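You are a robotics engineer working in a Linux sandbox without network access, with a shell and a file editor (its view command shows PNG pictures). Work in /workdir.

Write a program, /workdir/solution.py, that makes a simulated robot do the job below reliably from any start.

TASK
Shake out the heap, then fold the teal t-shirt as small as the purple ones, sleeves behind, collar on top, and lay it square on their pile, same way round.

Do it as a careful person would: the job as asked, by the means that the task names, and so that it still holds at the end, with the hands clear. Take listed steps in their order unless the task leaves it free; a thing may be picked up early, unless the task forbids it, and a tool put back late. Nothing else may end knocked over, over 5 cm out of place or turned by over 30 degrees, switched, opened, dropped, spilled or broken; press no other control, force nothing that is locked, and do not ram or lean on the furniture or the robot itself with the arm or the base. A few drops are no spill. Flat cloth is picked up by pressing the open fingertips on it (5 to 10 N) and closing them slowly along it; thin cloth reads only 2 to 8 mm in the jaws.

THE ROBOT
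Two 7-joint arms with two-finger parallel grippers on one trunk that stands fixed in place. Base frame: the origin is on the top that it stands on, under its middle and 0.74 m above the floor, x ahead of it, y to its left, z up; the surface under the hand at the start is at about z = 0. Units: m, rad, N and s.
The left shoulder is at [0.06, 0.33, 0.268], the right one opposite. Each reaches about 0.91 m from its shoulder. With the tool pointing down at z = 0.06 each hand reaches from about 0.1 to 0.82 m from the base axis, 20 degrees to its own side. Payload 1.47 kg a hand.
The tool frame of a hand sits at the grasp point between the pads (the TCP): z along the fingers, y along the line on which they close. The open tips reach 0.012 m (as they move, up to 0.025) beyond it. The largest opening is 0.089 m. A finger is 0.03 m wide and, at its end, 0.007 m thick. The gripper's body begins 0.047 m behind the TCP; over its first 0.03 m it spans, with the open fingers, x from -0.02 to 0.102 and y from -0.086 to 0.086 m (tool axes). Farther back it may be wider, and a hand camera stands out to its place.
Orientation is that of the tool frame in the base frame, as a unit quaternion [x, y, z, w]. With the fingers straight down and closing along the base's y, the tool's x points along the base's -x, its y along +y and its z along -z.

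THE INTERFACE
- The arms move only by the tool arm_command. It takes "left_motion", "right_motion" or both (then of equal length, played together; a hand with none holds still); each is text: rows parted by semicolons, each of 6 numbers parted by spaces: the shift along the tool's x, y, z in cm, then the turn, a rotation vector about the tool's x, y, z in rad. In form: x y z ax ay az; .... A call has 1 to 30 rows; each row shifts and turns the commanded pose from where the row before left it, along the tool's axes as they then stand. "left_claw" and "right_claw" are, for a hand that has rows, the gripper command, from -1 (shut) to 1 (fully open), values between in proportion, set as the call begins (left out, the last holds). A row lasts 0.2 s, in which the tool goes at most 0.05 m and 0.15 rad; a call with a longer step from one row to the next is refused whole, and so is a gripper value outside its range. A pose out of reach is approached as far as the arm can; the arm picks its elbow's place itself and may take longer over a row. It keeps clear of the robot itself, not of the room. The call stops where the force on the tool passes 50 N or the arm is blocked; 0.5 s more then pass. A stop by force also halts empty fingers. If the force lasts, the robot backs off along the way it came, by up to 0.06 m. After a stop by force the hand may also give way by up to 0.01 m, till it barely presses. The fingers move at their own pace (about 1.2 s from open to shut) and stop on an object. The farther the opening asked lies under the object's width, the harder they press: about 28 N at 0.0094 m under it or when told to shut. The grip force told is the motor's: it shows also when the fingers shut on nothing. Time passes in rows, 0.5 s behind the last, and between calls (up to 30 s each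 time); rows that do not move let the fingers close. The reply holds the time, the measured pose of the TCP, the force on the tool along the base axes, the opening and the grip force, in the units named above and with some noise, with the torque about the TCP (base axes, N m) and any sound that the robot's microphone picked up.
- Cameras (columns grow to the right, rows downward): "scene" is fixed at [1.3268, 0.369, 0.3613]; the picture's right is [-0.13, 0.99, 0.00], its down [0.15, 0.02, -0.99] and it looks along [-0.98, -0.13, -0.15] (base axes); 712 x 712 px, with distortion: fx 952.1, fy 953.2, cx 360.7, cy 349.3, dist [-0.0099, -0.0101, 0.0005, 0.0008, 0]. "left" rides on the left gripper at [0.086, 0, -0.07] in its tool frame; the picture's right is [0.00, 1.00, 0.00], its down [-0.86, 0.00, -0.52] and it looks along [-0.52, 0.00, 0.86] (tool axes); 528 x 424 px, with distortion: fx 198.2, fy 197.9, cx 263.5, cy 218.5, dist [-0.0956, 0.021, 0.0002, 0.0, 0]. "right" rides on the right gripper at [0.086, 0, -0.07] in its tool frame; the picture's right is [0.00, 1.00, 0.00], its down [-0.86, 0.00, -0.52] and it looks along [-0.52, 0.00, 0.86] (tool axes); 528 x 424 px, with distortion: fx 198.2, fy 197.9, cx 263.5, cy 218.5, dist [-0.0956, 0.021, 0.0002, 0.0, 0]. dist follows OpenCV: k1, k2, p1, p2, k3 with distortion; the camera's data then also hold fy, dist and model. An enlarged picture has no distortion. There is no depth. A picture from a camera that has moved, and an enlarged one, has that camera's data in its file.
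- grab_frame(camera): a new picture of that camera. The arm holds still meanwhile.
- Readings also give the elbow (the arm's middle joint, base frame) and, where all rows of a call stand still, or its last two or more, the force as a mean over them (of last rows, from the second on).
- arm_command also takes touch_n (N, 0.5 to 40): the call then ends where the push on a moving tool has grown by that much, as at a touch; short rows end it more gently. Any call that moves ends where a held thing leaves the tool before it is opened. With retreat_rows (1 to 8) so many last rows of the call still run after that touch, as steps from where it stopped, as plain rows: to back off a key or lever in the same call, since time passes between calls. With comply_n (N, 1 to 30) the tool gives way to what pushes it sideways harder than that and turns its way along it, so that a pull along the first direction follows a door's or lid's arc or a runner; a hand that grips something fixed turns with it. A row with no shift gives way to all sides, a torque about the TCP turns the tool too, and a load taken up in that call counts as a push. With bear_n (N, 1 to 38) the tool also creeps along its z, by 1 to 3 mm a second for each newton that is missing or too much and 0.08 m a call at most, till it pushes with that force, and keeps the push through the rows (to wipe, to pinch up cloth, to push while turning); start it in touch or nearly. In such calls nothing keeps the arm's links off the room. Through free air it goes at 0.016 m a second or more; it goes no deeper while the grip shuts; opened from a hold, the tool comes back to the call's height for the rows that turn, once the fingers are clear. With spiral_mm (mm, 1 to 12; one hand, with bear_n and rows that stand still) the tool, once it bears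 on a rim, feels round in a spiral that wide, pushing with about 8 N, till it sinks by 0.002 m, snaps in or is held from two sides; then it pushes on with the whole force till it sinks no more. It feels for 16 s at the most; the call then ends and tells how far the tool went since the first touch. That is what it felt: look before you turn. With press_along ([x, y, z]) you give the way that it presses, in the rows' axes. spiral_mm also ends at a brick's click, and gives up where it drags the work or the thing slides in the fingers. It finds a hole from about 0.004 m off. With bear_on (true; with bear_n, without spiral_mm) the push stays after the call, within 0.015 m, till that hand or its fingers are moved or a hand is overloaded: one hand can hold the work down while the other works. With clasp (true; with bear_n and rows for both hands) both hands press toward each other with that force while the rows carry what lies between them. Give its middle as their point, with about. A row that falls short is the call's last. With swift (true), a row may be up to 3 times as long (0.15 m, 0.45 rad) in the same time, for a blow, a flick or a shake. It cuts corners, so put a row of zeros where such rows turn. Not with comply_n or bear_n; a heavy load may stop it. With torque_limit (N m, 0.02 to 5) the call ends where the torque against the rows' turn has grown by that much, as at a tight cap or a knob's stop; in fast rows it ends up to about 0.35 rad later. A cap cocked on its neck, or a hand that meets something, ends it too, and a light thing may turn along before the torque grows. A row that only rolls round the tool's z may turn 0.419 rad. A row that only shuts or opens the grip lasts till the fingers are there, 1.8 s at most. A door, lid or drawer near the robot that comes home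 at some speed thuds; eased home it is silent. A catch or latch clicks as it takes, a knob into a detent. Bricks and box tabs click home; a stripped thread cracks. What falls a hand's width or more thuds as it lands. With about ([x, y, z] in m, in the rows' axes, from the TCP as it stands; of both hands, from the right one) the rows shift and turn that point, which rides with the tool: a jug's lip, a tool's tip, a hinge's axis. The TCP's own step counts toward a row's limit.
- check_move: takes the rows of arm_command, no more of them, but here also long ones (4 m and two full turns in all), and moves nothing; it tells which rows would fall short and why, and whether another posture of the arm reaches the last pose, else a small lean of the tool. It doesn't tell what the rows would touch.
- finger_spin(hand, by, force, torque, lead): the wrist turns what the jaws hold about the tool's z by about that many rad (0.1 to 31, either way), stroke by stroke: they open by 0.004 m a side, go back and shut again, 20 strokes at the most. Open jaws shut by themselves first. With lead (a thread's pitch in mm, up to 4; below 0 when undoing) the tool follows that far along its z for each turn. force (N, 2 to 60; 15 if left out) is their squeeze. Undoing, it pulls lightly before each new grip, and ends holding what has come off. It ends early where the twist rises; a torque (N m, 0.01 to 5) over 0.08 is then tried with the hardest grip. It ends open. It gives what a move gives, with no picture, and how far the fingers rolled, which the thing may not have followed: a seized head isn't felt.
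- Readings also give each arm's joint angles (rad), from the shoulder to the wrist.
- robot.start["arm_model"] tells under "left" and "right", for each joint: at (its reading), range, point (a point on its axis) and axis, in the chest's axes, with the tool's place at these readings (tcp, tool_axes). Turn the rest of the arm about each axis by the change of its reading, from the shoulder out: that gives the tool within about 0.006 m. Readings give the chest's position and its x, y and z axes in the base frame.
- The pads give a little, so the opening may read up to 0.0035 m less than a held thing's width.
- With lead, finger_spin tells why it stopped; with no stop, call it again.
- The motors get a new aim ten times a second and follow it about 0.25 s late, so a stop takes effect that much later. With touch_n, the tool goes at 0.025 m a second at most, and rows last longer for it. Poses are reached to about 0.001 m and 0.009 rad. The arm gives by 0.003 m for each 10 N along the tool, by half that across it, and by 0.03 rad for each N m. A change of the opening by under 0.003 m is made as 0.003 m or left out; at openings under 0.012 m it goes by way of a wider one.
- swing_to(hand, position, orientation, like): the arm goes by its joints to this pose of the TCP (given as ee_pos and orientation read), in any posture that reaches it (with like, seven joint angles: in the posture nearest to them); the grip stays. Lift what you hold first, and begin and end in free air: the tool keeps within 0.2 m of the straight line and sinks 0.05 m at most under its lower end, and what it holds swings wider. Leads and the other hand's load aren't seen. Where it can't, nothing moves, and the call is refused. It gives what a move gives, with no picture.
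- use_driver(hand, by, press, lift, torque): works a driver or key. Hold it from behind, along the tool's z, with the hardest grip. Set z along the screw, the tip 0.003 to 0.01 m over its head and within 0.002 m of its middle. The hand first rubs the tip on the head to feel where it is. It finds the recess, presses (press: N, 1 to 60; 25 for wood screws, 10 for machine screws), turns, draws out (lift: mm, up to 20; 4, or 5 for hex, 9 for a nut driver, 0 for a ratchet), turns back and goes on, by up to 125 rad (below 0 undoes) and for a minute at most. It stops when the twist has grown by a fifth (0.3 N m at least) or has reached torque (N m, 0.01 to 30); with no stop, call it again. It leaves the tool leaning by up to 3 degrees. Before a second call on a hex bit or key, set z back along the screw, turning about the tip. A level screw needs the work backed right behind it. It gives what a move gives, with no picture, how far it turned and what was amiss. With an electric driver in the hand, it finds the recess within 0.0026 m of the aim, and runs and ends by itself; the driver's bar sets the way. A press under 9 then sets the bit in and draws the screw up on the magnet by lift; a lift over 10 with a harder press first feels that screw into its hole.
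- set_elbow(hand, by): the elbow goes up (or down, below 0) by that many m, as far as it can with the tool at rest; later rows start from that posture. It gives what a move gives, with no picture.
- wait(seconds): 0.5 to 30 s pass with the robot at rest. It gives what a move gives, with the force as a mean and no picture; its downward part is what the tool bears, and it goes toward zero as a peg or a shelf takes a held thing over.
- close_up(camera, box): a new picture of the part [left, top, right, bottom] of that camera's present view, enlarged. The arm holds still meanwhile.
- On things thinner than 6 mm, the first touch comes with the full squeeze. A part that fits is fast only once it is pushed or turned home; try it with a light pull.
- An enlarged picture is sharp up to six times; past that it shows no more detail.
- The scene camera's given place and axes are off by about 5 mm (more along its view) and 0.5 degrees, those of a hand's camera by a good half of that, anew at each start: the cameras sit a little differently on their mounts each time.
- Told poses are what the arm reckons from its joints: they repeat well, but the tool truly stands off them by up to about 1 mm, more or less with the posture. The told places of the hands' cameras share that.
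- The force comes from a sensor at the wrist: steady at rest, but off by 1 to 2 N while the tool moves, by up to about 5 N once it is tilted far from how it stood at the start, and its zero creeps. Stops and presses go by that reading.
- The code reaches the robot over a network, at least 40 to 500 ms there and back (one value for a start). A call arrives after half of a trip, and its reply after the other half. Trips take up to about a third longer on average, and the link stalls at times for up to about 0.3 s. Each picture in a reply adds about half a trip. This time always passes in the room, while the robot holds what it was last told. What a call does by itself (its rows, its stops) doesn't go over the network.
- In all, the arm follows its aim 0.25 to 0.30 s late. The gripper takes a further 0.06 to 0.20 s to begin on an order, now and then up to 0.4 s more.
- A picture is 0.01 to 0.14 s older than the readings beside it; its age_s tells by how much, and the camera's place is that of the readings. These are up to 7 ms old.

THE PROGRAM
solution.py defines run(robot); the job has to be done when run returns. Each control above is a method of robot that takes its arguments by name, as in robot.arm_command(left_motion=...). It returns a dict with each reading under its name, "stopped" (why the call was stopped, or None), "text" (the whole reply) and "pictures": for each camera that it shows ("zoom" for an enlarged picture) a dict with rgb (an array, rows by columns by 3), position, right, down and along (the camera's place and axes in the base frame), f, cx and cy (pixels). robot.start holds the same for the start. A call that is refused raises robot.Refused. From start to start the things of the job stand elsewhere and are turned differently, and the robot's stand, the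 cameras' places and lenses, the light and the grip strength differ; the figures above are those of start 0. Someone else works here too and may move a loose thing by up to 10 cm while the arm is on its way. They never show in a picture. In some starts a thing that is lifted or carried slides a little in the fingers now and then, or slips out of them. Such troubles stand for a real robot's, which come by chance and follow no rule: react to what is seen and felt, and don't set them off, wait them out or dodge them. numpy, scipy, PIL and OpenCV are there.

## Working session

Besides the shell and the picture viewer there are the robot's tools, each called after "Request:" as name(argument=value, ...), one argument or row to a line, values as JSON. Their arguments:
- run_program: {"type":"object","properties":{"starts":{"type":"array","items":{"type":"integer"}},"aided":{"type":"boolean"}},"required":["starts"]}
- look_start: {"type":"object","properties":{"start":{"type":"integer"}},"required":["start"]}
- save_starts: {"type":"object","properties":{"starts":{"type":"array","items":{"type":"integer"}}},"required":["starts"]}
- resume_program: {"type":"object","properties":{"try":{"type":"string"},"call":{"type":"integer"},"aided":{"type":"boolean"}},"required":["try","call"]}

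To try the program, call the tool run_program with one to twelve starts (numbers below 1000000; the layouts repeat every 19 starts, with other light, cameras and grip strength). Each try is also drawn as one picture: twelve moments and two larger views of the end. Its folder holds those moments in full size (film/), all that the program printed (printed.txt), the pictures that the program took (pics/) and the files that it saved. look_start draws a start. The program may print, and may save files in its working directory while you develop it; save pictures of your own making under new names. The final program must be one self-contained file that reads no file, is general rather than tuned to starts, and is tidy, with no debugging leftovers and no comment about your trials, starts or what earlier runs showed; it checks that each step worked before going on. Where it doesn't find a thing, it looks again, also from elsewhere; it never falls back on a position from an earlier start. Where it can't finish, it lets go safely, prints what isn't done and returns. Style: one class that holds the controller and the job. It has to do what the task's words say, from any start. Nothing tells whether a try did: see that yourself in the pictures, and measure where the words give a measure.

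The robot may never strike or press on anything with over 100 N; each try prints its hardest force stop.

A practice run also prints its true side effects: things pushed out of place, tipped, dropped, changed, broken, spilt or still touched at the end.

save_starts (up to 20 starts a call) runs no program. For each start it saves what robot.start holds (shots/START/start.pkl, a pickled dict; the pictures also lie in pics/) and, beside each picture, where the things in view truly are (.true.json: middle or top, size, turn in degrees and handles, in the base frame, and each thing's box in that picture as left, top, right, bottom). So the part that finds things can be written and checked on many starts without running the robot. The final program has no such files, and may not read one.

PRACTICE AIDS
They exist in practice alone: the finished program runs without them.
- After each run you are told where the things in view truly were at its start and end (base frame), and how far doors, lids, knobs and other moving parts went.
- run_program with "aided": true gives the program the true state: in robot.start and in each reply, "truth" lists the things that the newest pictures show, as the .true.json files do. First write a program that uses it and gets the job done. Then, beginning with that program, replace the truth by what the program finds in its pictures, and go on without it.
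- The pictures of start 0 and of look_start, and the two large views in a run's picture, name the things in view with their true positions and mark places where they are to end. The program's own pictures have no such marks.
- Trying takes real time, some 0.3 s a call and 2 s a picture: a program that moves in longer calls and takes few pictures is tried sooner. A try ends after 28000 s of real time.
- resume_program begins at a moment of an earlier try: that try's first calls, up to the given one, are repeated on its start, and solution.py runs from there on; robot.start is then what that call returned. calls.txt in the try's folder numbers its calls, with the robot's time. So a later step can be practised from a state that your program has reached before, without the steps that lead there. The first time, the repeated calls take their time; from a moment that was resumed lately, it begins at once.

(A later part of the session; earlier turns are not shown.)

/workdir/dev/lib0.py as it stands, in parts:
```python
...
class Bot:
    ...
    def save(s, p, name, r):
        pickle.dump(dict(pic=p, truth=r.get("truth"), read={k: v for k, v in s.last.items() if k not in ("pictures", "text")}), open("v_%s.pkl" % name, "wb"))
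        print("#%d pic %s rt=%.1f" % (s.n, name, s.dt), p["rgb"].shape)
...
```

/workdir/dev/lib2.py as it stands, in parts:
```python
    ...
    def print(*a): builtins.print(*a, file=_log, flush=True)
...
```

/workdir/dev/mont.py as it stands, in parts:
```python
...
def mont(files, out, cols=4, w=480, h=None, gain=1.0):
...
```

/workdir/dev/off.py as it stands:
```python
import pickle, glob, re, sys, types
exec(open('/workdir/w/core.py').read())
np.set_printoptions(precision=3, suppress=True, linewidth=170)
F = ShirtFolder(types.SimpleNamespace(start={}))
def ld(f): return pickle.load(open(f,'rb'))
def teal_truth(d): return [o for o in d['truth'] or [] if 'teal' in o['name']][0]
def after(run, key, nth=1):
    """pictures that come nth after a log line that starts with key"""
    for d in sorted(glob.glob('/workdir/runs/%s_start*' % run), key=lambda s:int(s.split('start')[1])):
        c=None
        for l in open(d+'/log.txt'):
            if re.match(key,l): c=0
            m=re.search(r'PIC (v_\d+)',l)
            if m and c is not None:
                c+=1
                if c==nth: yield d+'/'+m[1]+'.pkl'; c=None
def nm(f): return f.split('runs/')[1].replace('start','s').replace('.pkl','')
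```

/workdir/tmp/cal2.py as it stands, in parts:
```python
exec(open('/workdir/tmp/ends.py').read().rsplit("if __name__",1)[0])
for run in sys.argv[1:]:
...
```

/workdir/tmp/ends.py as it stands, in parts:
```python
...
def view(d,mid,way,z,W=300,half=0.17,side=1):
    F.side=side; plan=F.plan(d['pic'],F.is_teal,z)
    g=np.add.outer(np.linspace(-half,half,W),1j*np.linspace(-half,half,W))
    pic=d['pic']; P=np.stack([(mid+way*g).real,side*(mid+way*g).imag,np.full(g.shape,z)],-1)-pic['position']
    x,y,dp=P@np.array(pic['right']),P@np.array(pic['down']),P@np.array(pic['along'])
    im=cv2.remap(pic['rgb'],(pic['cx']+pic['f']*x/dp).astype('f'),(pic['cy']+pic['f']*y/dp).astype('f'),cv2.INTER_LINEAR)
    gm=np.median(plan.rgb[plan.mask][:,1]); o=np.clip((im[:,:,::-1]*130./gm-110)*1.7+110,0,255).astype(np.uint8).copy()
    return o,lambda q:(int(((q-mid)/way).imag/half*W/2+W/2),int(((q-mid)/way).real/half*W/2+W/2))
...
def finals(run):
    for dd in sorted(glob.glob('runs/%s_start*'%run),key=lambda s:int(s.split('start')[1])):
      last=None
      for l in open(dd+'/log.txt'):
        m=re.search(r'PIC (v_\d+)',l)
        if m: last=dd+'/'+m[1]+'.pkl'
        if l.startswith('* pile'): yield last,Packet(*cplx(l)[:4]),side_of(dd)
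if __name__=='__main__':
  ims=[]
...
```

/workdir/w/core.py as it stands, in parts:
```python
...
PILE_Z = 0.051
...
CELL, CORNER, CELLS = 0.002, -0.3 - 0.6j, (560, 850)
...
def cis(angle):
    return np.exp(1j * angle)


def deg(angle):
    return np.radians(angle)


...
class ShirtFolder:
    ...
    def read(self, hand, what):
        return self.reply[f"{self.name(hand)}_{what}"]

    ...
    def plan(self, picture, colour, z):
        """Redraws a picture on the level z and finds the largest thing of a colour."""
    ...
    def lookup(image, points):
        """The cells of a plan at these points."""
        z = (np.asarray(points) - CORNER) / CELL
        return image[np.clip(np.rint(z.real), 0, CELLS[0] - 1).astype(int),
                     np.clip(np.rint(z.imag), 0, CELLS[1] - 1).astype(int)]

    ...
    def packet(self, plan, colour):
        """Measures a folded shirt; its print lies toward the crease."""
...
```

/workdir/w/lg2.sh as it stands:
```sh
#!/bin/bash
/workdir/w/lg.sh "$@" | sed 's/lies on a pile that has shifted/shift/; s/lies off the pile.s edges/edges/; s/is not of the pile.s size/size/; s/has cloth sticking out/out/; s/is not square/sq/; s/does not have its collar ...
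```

```bash
cd /workdir; w/lg2.sh 035 | cut -c1-900; ls runs/035_start51
```

```text
=== 035_start26: t=9.8/10 elbow -0.06 | v01#3
=== 035_start42: t=376.5/1820 elbow -0.10 | v01#3 | v02#6 | v03#9 DRAG | v04#22 SPREAD | v05#45 c(-12 0.95) SPREAD | v06#64 c(-150 0.93) SPREAD F1 | v07#82 o(-65 0.87) S(-59 0.98 -65 0.87 ROLL) p0.004 SPREAD | v08#101 S(-76 0.95 -95 1.00 ROLL) n-0.068 n-0.108 SPREAD | v09#119 S(-84 0.88 -72 1.00 flat) n-0.051 n-0.127 SPREAD | v10#138 S(-54 0.98 -48 1.00 flat) n-0.097 n-0.081 F2 | v11#150 | v12#161 o(-52 0.92) HALF LAY | v13#178 | v14#182 | v15#200 
   = flaws {shift:0.000 edges:0.415 size:0.279 out:0.702 sq:0.679 collar:0.311}
=== 035_start43: t=616.0/2755 elbow -0.06 | v01#3 | v02#6 | v03#9 DRAG | v04#22 SPREAD | v05#40 c(82 0.82) DRAG | v06#53 SPREAD | v07#71 c(-167 0.82) DRAG | v08#84 SPREAD | v09#102 c(155 0.89) DRAG | v10#115 SPREAD | v11#133 c(70 0.95) DRAG | v12#146 SPREAD | v13#164 c(-149 0.96) SPREAD F1 | v14#182 o(-69 0.87) S(-63 0.90 -69 0.87 ROLL) p0.000 SPREAD | v15#201 S(-79 0.98 -87 1.00 ROLL) n-0.079 n-0.116 SPREAD !the fingers did not catch the cloth RECOVER | v16#229 c(-77 0.91) DRAG | v17#242 SPREAD | v18#260 c(2 0.95) SPREAD | v19#278 c(-145 0.92) SPREAD F1 | v20#296 o(-68 0.81) o(-68 0.81) o(-67 0.81) !the shirt does not lie open RECOVER
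=== 035_start47: t=407.5/1997 elbow -0.11 | v01#3 | v02#6 | v03#9 DRAG | v04#22 SPREAD | v05#40 c(81 0.81) DRAG | v06#53 SPREAD | v07#71 c(-144 0.91) SPREAD F1 | v08#89 o(-65 0.80) S(-61 0.95 -65 0.80 ROLL) p0.000 SPREAD | v09#108 S(-79 0.98 -80 0.93 flat) n-0.081 n-0.139 SPREAD | v10#127 S(-57 0.98 -51 0.93 flat) n-0.085 n-0.073 F2 | v11#138 | v12#149 o(-54 0.88) HALF LAY | v13#171 | v14#175 | v15#192 
   = flaws {shift:0.000 edges:0.491 size:0.242 out:0.796 sq:0.747 collar:0.150}
=== 035_start49: t=327.0/1664 elbow -0.10 | v01#3 | v02#6 | v03#9 DRAG | v04#22 SPREAD | v05#40 c(-13 0.90) SPREAD | v06#58 c(-148 0.94) SPREAD F1 | v07#76 S(-64 0.98 -51 1.00 flat) p0.005 SPREAD | v08#95 S(-57 0.98 -45 1.00 flat) n-0.087 n-0.065 F2 | v09#106 | v10#117 o(-49 0.93) HALF LAY | v11#134 | v12#138 | v13#156 
   = flaws {shift:0.000 edges:0.488 size:0.628 out:0.626 sq:0.698 collar:0.408}
=== 035_start50: t=306.5/1569 elbow -0.13 | v01#3 | v02#6 | v03#9 DRAG | v04#22 SPREAD | v05#40 c(-157 0.93) SPREAD F1 | v06#59 S(-67 0.90 -57 1.00 flat) p0.000 SPREAD | v07#77 S(-88 0.93 -78 1.00 flat) n-0.044 n-0.139 SPREAD | v08#96 S(-59 0.93 -48 1.00 flat) n-0.086 n-0.067 F2 | v09#107 | v10#118 o(-50 0.82) HALF LAY | v11#135 | v12#139 | v13#157 
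   = flaws {shift:0.000 edges:0.618 size:0.787 out:0.806 sq:0.761 collar:0.350}
=== 035_start51: t=875.9/3680 elbow -0.09 | v01#3 | v02#6 | v03#8 | v04#11 DRAG | v05#24 SPREAD !the fingers did not catch the cloth RECOVER | v06#52 DRAG | v07#65 SPREAD | v08#94 c(-7 0.86) SPREAD | v09#113 c(-150 0.94) SPREAD F1 | v10#131 S(-61 0.98 -50 1.00 flat) p0.004 SPREAD !stopped in row 17 (left hand): the held thing left the tool; the comma RECOVER | v11#152 c(-71 0.91) DRAG | v12#165 SPREAD | v13#183 c(147 0.90) DRAG | v14#196 SPREAD | v15#219 c(-12 0.94) SPREAD | v16#237 c(-149 0.94) SPREAD F1 | v17#255 S(-70 0.90 -67 1.00 ROLL) p0.004 SPREAD | v18#273 S(-86 0.95 -78 1.00 flat) n-0.057 n-0.135 SPREAD | v19#291 S(-88 0.93 -78 1.00 flat) n-0.041 n-0.128 SPREAD | v20#315 S(-58 0.95 -43 1.00 flat) n-0.092 n-0.056 SPREAD | v21#334 S(-79 0.98 -70 1.00 flat) n-0.078 n-0.131 SPREAD | v22#359 S(-59 0.98 -48 1.00 flat) n-0.074 n-0.073 F2 | v23#370 | v24#381 o(-53 0.97) HALF LAY | v25#3
   = flaws {shift:0.000 edges:0.620 size:0.954 out:0.761 sq:0.895 collar:0.748}
=== 035_start52: t=629.4/3009 elbow -0.09 | v01#3 | v02#6 | v03#9 DRAG !the fingers did not catch the cloth RECOVER | v04#33 DRAG | v05#46 SPREAD | v06#64 c(-22 0.85) DRAG | v07#88 SPREAD | v08#106 c(68 0.93) DRAG | v09#119 SPREAD | v10#137 c(-150 0.96) SPREAD F1 | v11#155 S(-70 0.90 -56 1.00 flat) p0.000 SPREAD | v12#174 S(-83 0.88 -74 1.00 flat) n-0.059 n-0.137 SPREAD | v13#193 S(-60 0.98 -49 1.00 flat) n-0.073 n-0.071 F2 | v14#204 | v15#216 o(-54 0.89) HALF LAY | v16#233 | v17#237 | v18#255 
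   = flaws {shift:0.000 edges:0.847 size:0.545 out:0.984 sq:0.830 collar:0.473}
 * pile [(0.327,0.031) (0.940,0.342) (0.228,0.188) (0.054,-0.005)] 1 0.5490000000000002 | v19#256 | v20#260 TAKE_OFF_PILE | v21#263 | v22#278 DRAG | v23#291 SPREAD | v24#309 c(147 0.93) DRAG | v25#322 SPREAD
=== 035_start54: t=426.4/2061 elbow -0.09 | v01#3 | v02#6 | v03#8 | v04#11 DRAG | v05#24 SPREAD | v06#42 c(-13 0.84) DRAG | v07#55 SPREAD | v08#73 c(146 0.90) DRAG | v09#86 SPREAD | v10#104 c(-150 0.95) SPREAD F1 | v11#122 S(-68 0.95 -55 1.00 flat) p0.004 SPREAD | v12#141 S(-61 1.00 -49 1.00 flat) n-0.066 n-0.070 F2 | v13#152 | v14#163 o(-54 0.89) HALF LAY | v15#180 | v16#184 | v17#201 
   = flaws {shift:0.000 edges:0.379 size:0.250 out:0.874 sq:0.891 collar:0.260}
=== 035_start169: t=629.9/2624 elbow -0.11 | v01#3 | v02#6 | v03#8 | v04#11 TAKE_OFF_PILE | v05#14 !the fingers did not catch the cloth RECOVER | v06#60 TAKE_OFF_PILE | v07#64 | v08#97 DRAG | v09#110 DRAG | v10#123 SPREAD | v11#141 DRAG | v12#154 SPREAD | v13#172 DRAG | v14#186 SPREAD | v15#204 DRAG | v16#218 SPREAD | v17#237 DRAG | v18#250 SPREAD | v19#268 c(-85 0.81) DRAG | v20#282 SPREAD | v21#300 c(-85 0.82) DRAG
=== 035_start188: t=603.8/2720 elbow -0.12 | v01#3 | v02#6 | v03#8 | v04#11 DRAG | v05#24 DRAG | v06#37 SPREAD | v07#55 c(-134 0.89) SPREAD F1 | v08#73 o(-84 0.67) S(-86 0.93 -84 0.67 ROLL) p0.004 SPREAD | v09#96 o(-91 0.81) o(-91 0.81) o(-91 0.81) S(-91 0.81 -110 0.93 ROLL) n-0.031 n-0.107 SPREAD | v10#120 o(-95 0.63) o(-95 0.63) o(-95 0.63) !the shirt does not lie open RECOVER | v11#129 c(91 0.88) DRAG | v12#142 SPREAD | v13#160 c(-84 0.81) DRAG | v14#173 SPREAD | v15#191 c(93 0.82) DRAG | v16#204 SPREAD | v17#233 c(-126 0.85) SPREAD | v18#252 c(-130 0.89) SPREAD F1 | v19#270 o(-93 0.73) S(-85 0.90 -93 0.73 ROLL)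 p0.004 SPREAD | v20#289 o(-99 0.66) o(-99 0.66) o(-99 0.66) !the shirt does not lie open RECOVER | v21#298 c(91 0.89) DRAG
=== 035_start207: t=616.7/3253 elbow -0.09 | v01#3 | v02#6 | v03#8 | v04#11 TAKE_OFF_PILE | v05#14 !the fingers did not catch the cloth RECOVER | v06#60 TAKE_OFF_PILE | v07#64 !the fingers did not catch the cloth RECOVER | v08#110 TAKE_OFF_PILE | v09#114 REF REF REF !it found no way there; nothing moved RECOVER | v10#126 TAKE_OFF_PILE | v11#130 REF REF REF !it found no way there; nothing moved RECOVER | v12#142 TAKE_OFF_PILE | v13#146 REF REF REF !it found no way there; nothing moved RECOVER | v14#158 TAKE_OFF_PILE | v15#162 REF REF REF !it found no way there; nothing moved RECOVER | v16#174 TAKE_OFF_PILE | v17#178 REF REF REF !it found no way there; nothing moved RECOVER | v18#190 TAKE_OFF_PILE | v19#194 REF REF REF !it found no way there; nothing moved RECOVER | v20#206 TAKE_OFF_PILE | v21#210 REF REF REF !it found no way there; nothing moved RECOVER | v22#222 TAKE_OFF_PILE | v23#226 R
calls.txt
film
film.png
log.txt
pics
printed.txt
solution.py
v_01.pkl
v_02.pkl
v_03.pkl
v_04.pkl
v_05.pkl
v_06.pkl
v_07.pkl
v_08.pkl
v_09.pkl
v_10.pkl
v_11.pkl
v_12.pkl
v_13.pkl
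v_14.pkl
v_15.pkl
v_16.pkl
v_17.pkl
v_18.pkl
v_19.pkl
v_20.pkl
v_21.pkl
v_22.pkl
v_23.pkl
v_24.pkl
v_25.pkl
v_26.pkl
v_27.pkl
v_28.pkl
```

```bash
cd /workdir; python3 tmp/ends.py 035 033; python3 -c "
from PIL import Image; im=Image.open('tmp/a.jpg'); print(im.size); im.save('tmp/a.png')"
```

```text
(1600, 2000)
```

View /workdir/tmp/a.jpg

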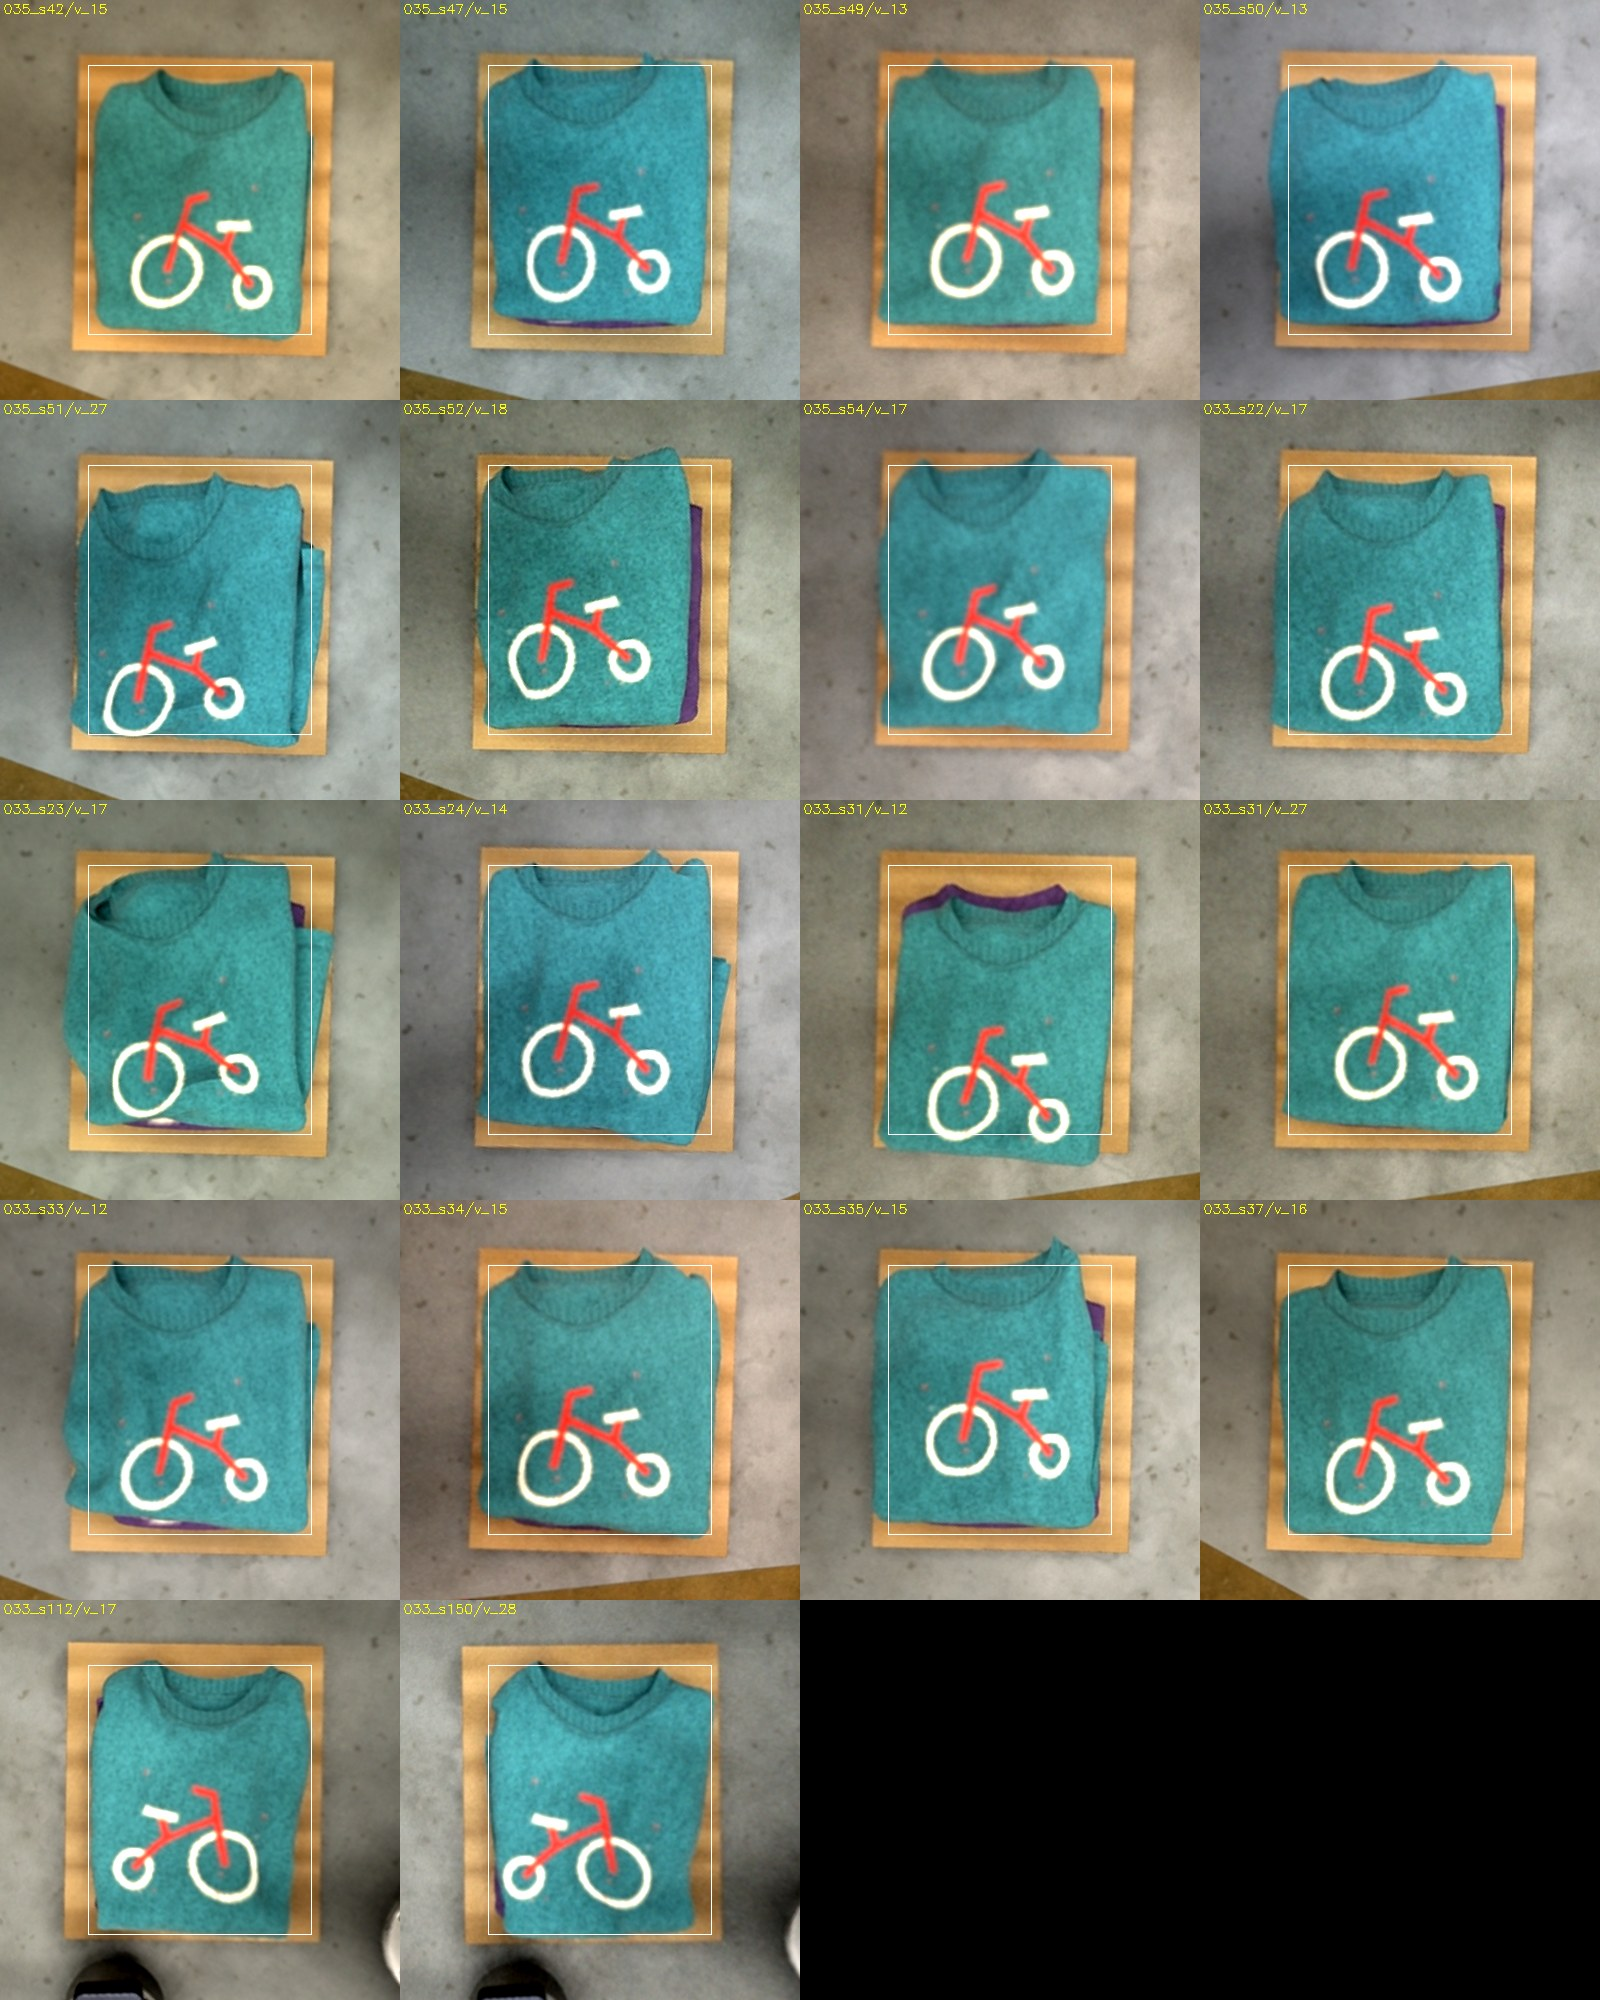

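```bash
cd /workdir; cat > tmp/col.py <<'EOF'
exec(open('/workdir/tmp/ends.py').read().rsplit("if __name__",1)[0])
def collar(self, plan, middle, way):
    green = plan.rgb[..., 1]
    dark = np.clip(cv2.medianBlur(green, 7) - green.astype(float), -8, 8) * cv2.erode(plan.mask.astype(np.uint8), np.ones((5, 5)))
    seam = 0.052 * (cis(deg(np.linspace(-60, 60, 50))) - 1)
    places = np.add.outer(np.arange(-0.11, -0.01, 0.001), np.arange(-0.06, 0.06, CELL) * 1j).ravel()
    s = self.lookup(dark, middle + way * np.add.outer(places, seam)).mean(1)
    return places[np.argmax(s)], s.max(), s[abs(places-places[np.argmax(s)])>0.02].max(), seam
ims=[]
for run in sys.argv[1:]:
    for last,pile,side in finals(run):
        F.side=side; plan=F.plan(ld(last)['pic'],F.is_teal,PILE_Z+0.016)
        pk=F.packet(plan,F.is_teal)
        local=(plan.points-pile.middle)/pile.way; mid=complex((local.real.max()+local.real.min())/2,(local.imag.max()+local.imag.min())/2)
        c,s,s2,seam=collar(F,plan,pile.middle,pile.way)
        print(nm(last),np.round(c,3),'rel',np.round(c-mid,3),'%.1f %.1f'%(s,s2),'print',np.round(pk.picture,3))
        o,px=view(ld(last),pile.middle,pile.way,PILE_Z+0.016,300,side=side)
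        for q in (c+seam)[::4]: cv2.circle(o,px(pile.middle+pile.way*q),1,(0,0,255),-1)
        cv2.putText(o,nm(last),(3,13),0,0.45,(0,255,255),1); ims.append(o)
mont(ims,'/workdir/tmp/a.jpg',6,300,300)
EOF
python3 tmp/col.py 030 033 035
```

```text
030_s19/v_16 (-0.048+0.008j) rel (-0.054-0.001j) 5.1 1.8 print (0.048+0.005j)
030_s20/v_21 (-0.046-0.018j) rel (-0.053-0.027j) 5.4 2.3 print (0.044-0.013j)
030_s21/v_17 (-0.051+0.004j) rel (-0.06-0.004j) 4.0 1.6 print (0.047+0.002j)
030_s25/v_16 (-0.041+0.004j) rel (-0.048-0.004j) 4.8 1.9 print (0.051+0.001j)
030_s27/v_15 (-0.037+0j) rel (-0.048-0.012j) 5.4 3.3 print (0.052-0j)
030_s28/v_12 (-0.044-0.006j) rel (-0.035-0.007j) 5.4 1.9 print (0.055+0.011j)
030_s29/v_17 (-0.06-0.002j) rel (-0.058-0.01j) 4.6 2.5 print (0.05-0.002j)
030_s30/v_15 (-0.015-0.028j) rel (-0.017-0.038j) 4.0 1.7 print (0.016-0.013j)
030_s55/v_19 (-0.021+0.006j) rel (-0.063-0.002j) 5.5 2.1 print (0.057-0.026j)
030_s74/v_19 (-0.011+0.002j) rel (-0.048-0.006j) 6.1 4.8 print (0.051-0.017j)
033_s22/v_17 (-0.048-0.014j) rel (-0.055-0.004j) 4.5 1.7 print (0.049+0.004j)
033_s23/v_17 (-0.05-0.04j) rel (-0.045-0.039j) 5.7 2.2 print (0.035-0.004j)
033_s24/v_14 (-0.068-0.012j) rel (-0.068-0.016j) 5.9 2.3 print (0.041-0.008j)
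033_s31/v_12 (-0.029+0.002j) rel (-0.055+0.003j) 4.9 2.3 print (0.051+0.002j)
033_s31/v_27 (-0.064+0j) rel (-0.064-0.002j) 5.3 1.7 print (0.046+0.005j)
033_s33/v_12 (-0.056-0.02j) rel (-0.054-0.013j) 5.2 2.6 print (0.051+0.007j)
033_s34/v_15 (-0.062-0.018j) rel (-0.059-0.019j) 5.3 2.0 print (0.049-0.003j)
033_s35/v_15 (-0.078+0.002j) rel (-0.066+0.009j) 3.8 2.8 print (0.026+0.004j)
033_s37/v_16 (-0.054-0.012j) rel (-0.057-0.008j) 5.5 3.5 print (0.047+0.002j)
033_s112/v_17 (-0.063+0.006j) rel (-0.062+0.007j) 5.4 1.8 print (0.041-0.003j)
033_s150/v_28 (-0.075+0j) rel (-0.075+0.002j) 6.2 2.9 print (0.043-0.008j)
035_s42/v_15 (-0.054+0.008j) rel (-0.06+0.005j) 4.3 2.1 print (0.046+0.002j)
035_s47/v_15 (-0.063-0.014j) rel (-0.056-0.012j) 4.9 2.0 print (0.046-0.001j)
035_s49/v_13 (-0.063+0j) rel (-0.06+0.007j) 2.8 1.3 print (0.043+0.008j)
035_s50/v_13 (-0.059-0.02j) rel (-0.056-0.008j) 4.6 1.4 print (0.045-0.003j)
035_s51/v_27 (-0.032-0.038j) rel (-0.043-0.037j) 5.2 1.5 print (0.056-0.015j)
035_s52/v_18 (-0.064-0.042j) rel (-0.055-0.03j) 4.7 2.3 print (0.044-0.009j)
035_s54/v_17 (-0.063-0.018j) rel (-0.058-0.015j) 3.7 1.8 print (0.048+0.001j)
```

View /workdir/tmp/a.jpg

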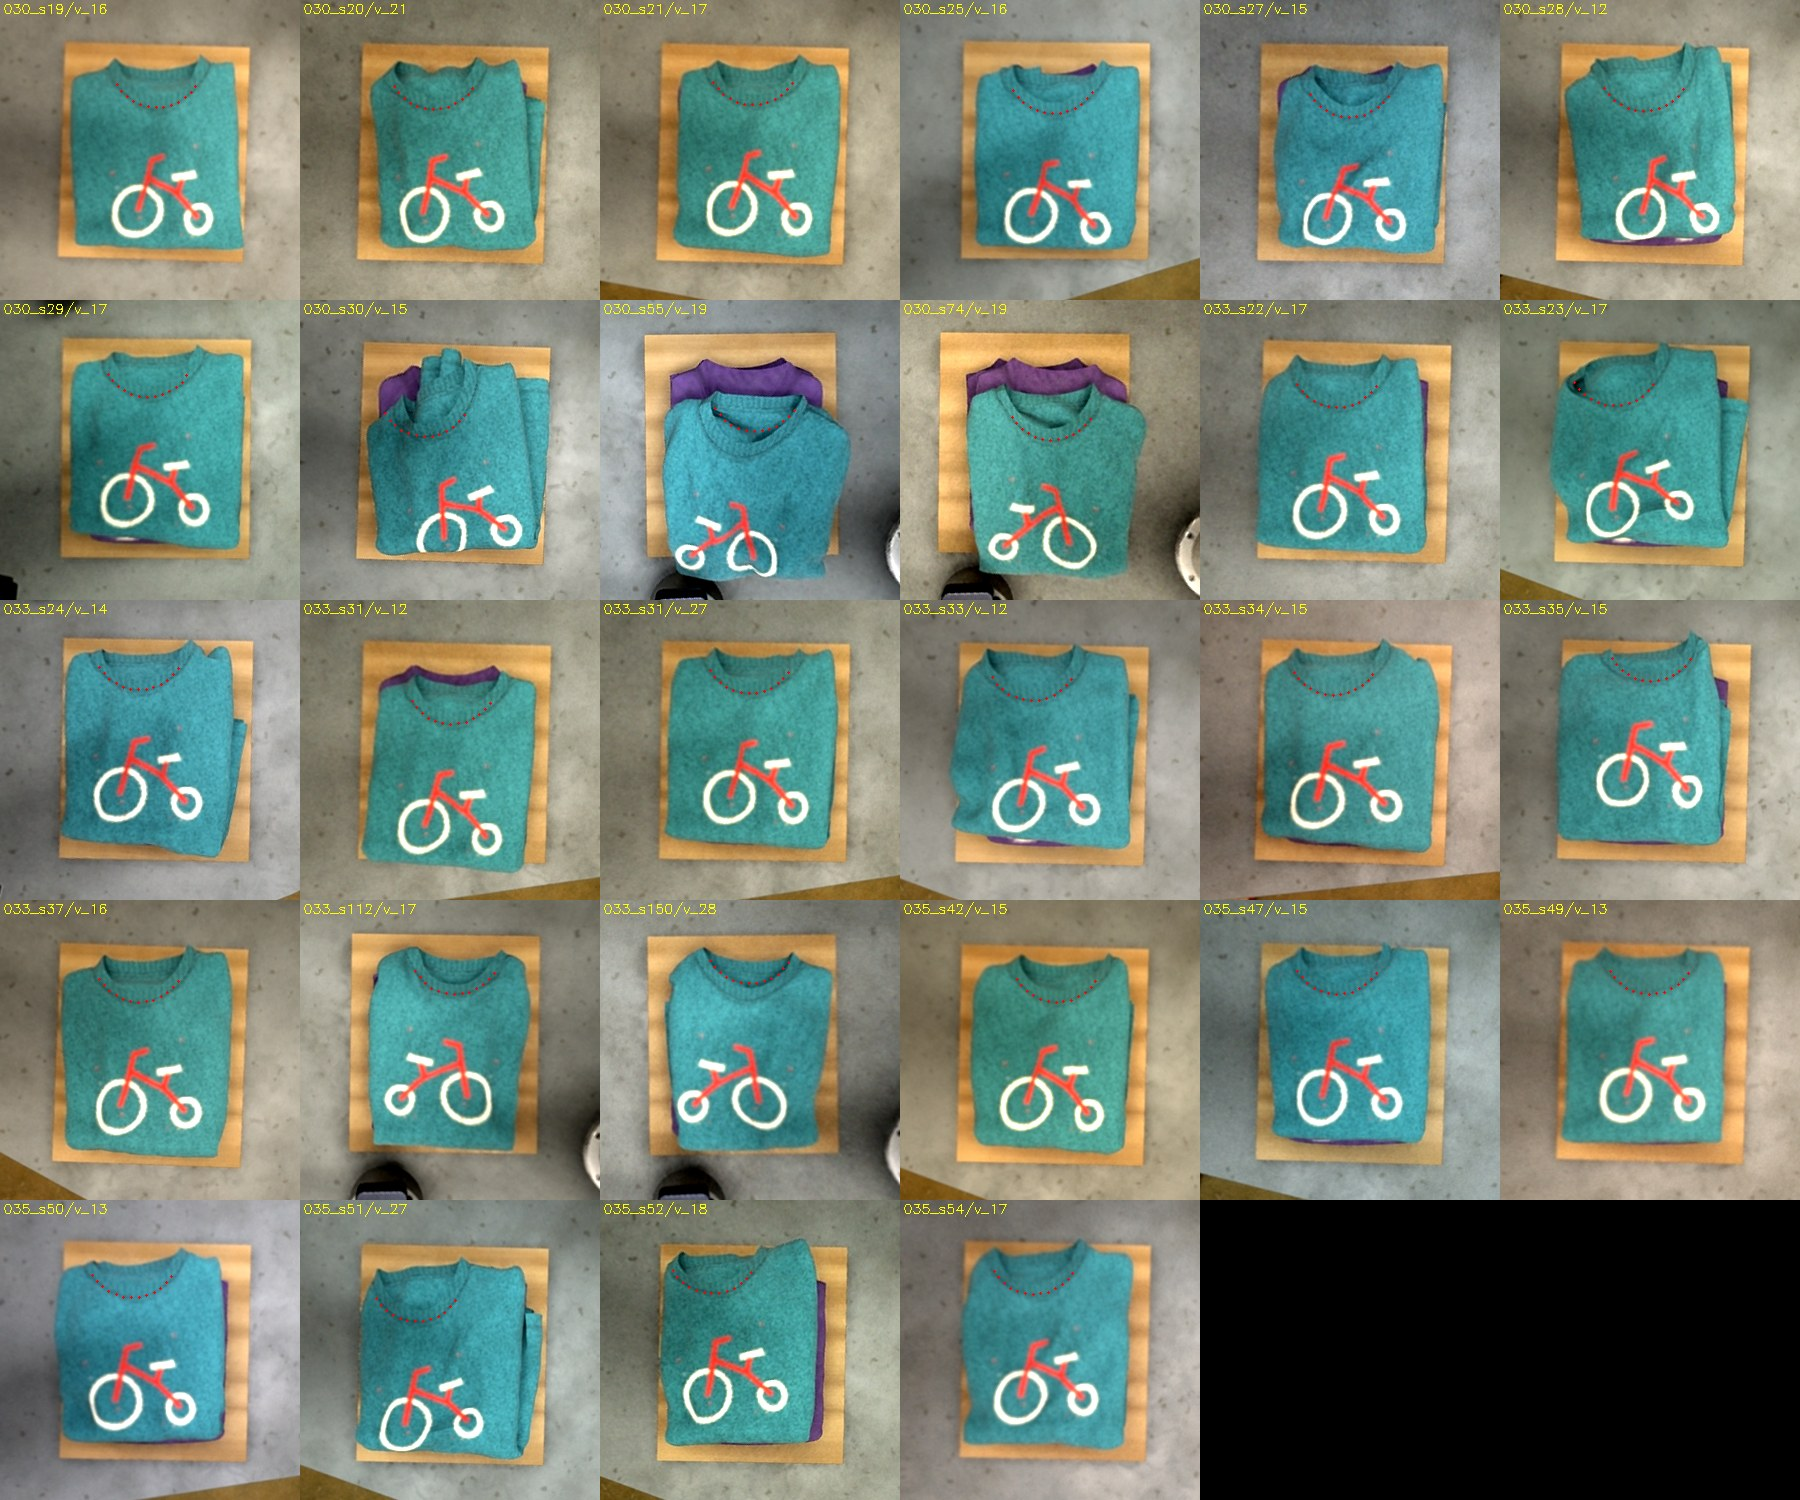

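```bash
cd /workdir; cat tmp/pl.py; for r in 030 033; do w/lg.sh $r | grep -o -E '^=== [0-9a-z_]+|n-[0-9.]+ n-[0-9.]+ FOLD_SECOND' | tr '\n' ' ' | sed 's/===/\n/g'; done; python3 tmp/pl.py 035 51:22,23,24,26 52:13,14,15,17 49:8,9,10,12 42:10,11,12,14
```

```text
# plans (mirrored where the layout is) of run pictures: pl.py RUN START:k,k,k ...
exec(open('/workdir/tmp/ends.py').read().split("if __na"+"me__")[0])
run=sys.argv[1]; ims=[]; cols=6; W=300
for a in sys.argv[2:]:
    if a[0]=='c': cols=int(a[1:]); W=1800//cols; continue
    s,ks=a.split(':')
    for k in ks.split(','):
        f='runs/%s_start%s/v_%02d.pkl'%(run,s,int(k)); sd=side_of(f)
        o,px=view(ld(f),0.39+0.36j if sd<0 else 0.3+0.5j,1,0.006,W,0.36,sd)
        for x in np.arange(0,0.8,0.1):
            for y in np.arange(0,0.9,0.1): cv2.drawMarker(o,px(complex(x,y)),(255,255,255),cv2.MARKER_CROSS,3)
        cv2.putText(o,nm(f),(3,13),0,0.45,(0,255,255),1); ims.append(o)
mont(ims,'/workdir/tmp/a.jpg',cols,W,W)

 030_start19 n-0.097 n-0.072 FOLD_SECOND 
 030_start20 n-0.079 n-0.073 FOLD_SECOND 
 030_start21 n-0.085 n-0.068 FOLD_SECOND 
 030_start25 n-0.089 n-0.058 FOLD_SECOND 
 030_start27 n-0.076 n-0.068 FOLD_SECOND 
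 030_start28 n-0.100 n-0.059 FOLD_SECOND 
 030_start29 n-0.090 n-0.064 FOLD_SECOND 
 030_start30 n-0.090 n-0.066 FOLD_SECOND 
 030_start36 
 030_start55 n-0.070 n-0.074 FOLD_SECOND 
 030_start74 n-0.062 n-0.073 FOLD_SECOND 
 030_start93 
 033_start22 n-0.099 n-0.066 FOLD_SECOND 
 033_start23 n-0.087 n-0.071 FOLD_SECOND 
 033_start24 n-0.080 n-0.068 FOLD_SECOND 
 033_start31 n-0.090 n-0.065 FOLD_SECOND n-0.077 n-0.070 FOLD_SECOND 
 033_start32 n-0.100 n-0.100 FOLD_SECOND n-0.091 n-0.065 FOLD_SECOND 
 033_start33 n-0.095 n-0.064 FOLD_SECOND 
 033_start34 n-0.075 n-0.074 FOLD_SECOND 
 033_start35 n-0.097 n-0.091 FOLD_SECOND 
 033_start37 n-0.089 n-0.072 FOLD_SECOND 
 033_start112 n-0.081 n-0.085 FOLD_SECOND 
 033_start131 
 033_start150 n-0.054 n-0.076 FOLD_SECOND 
```

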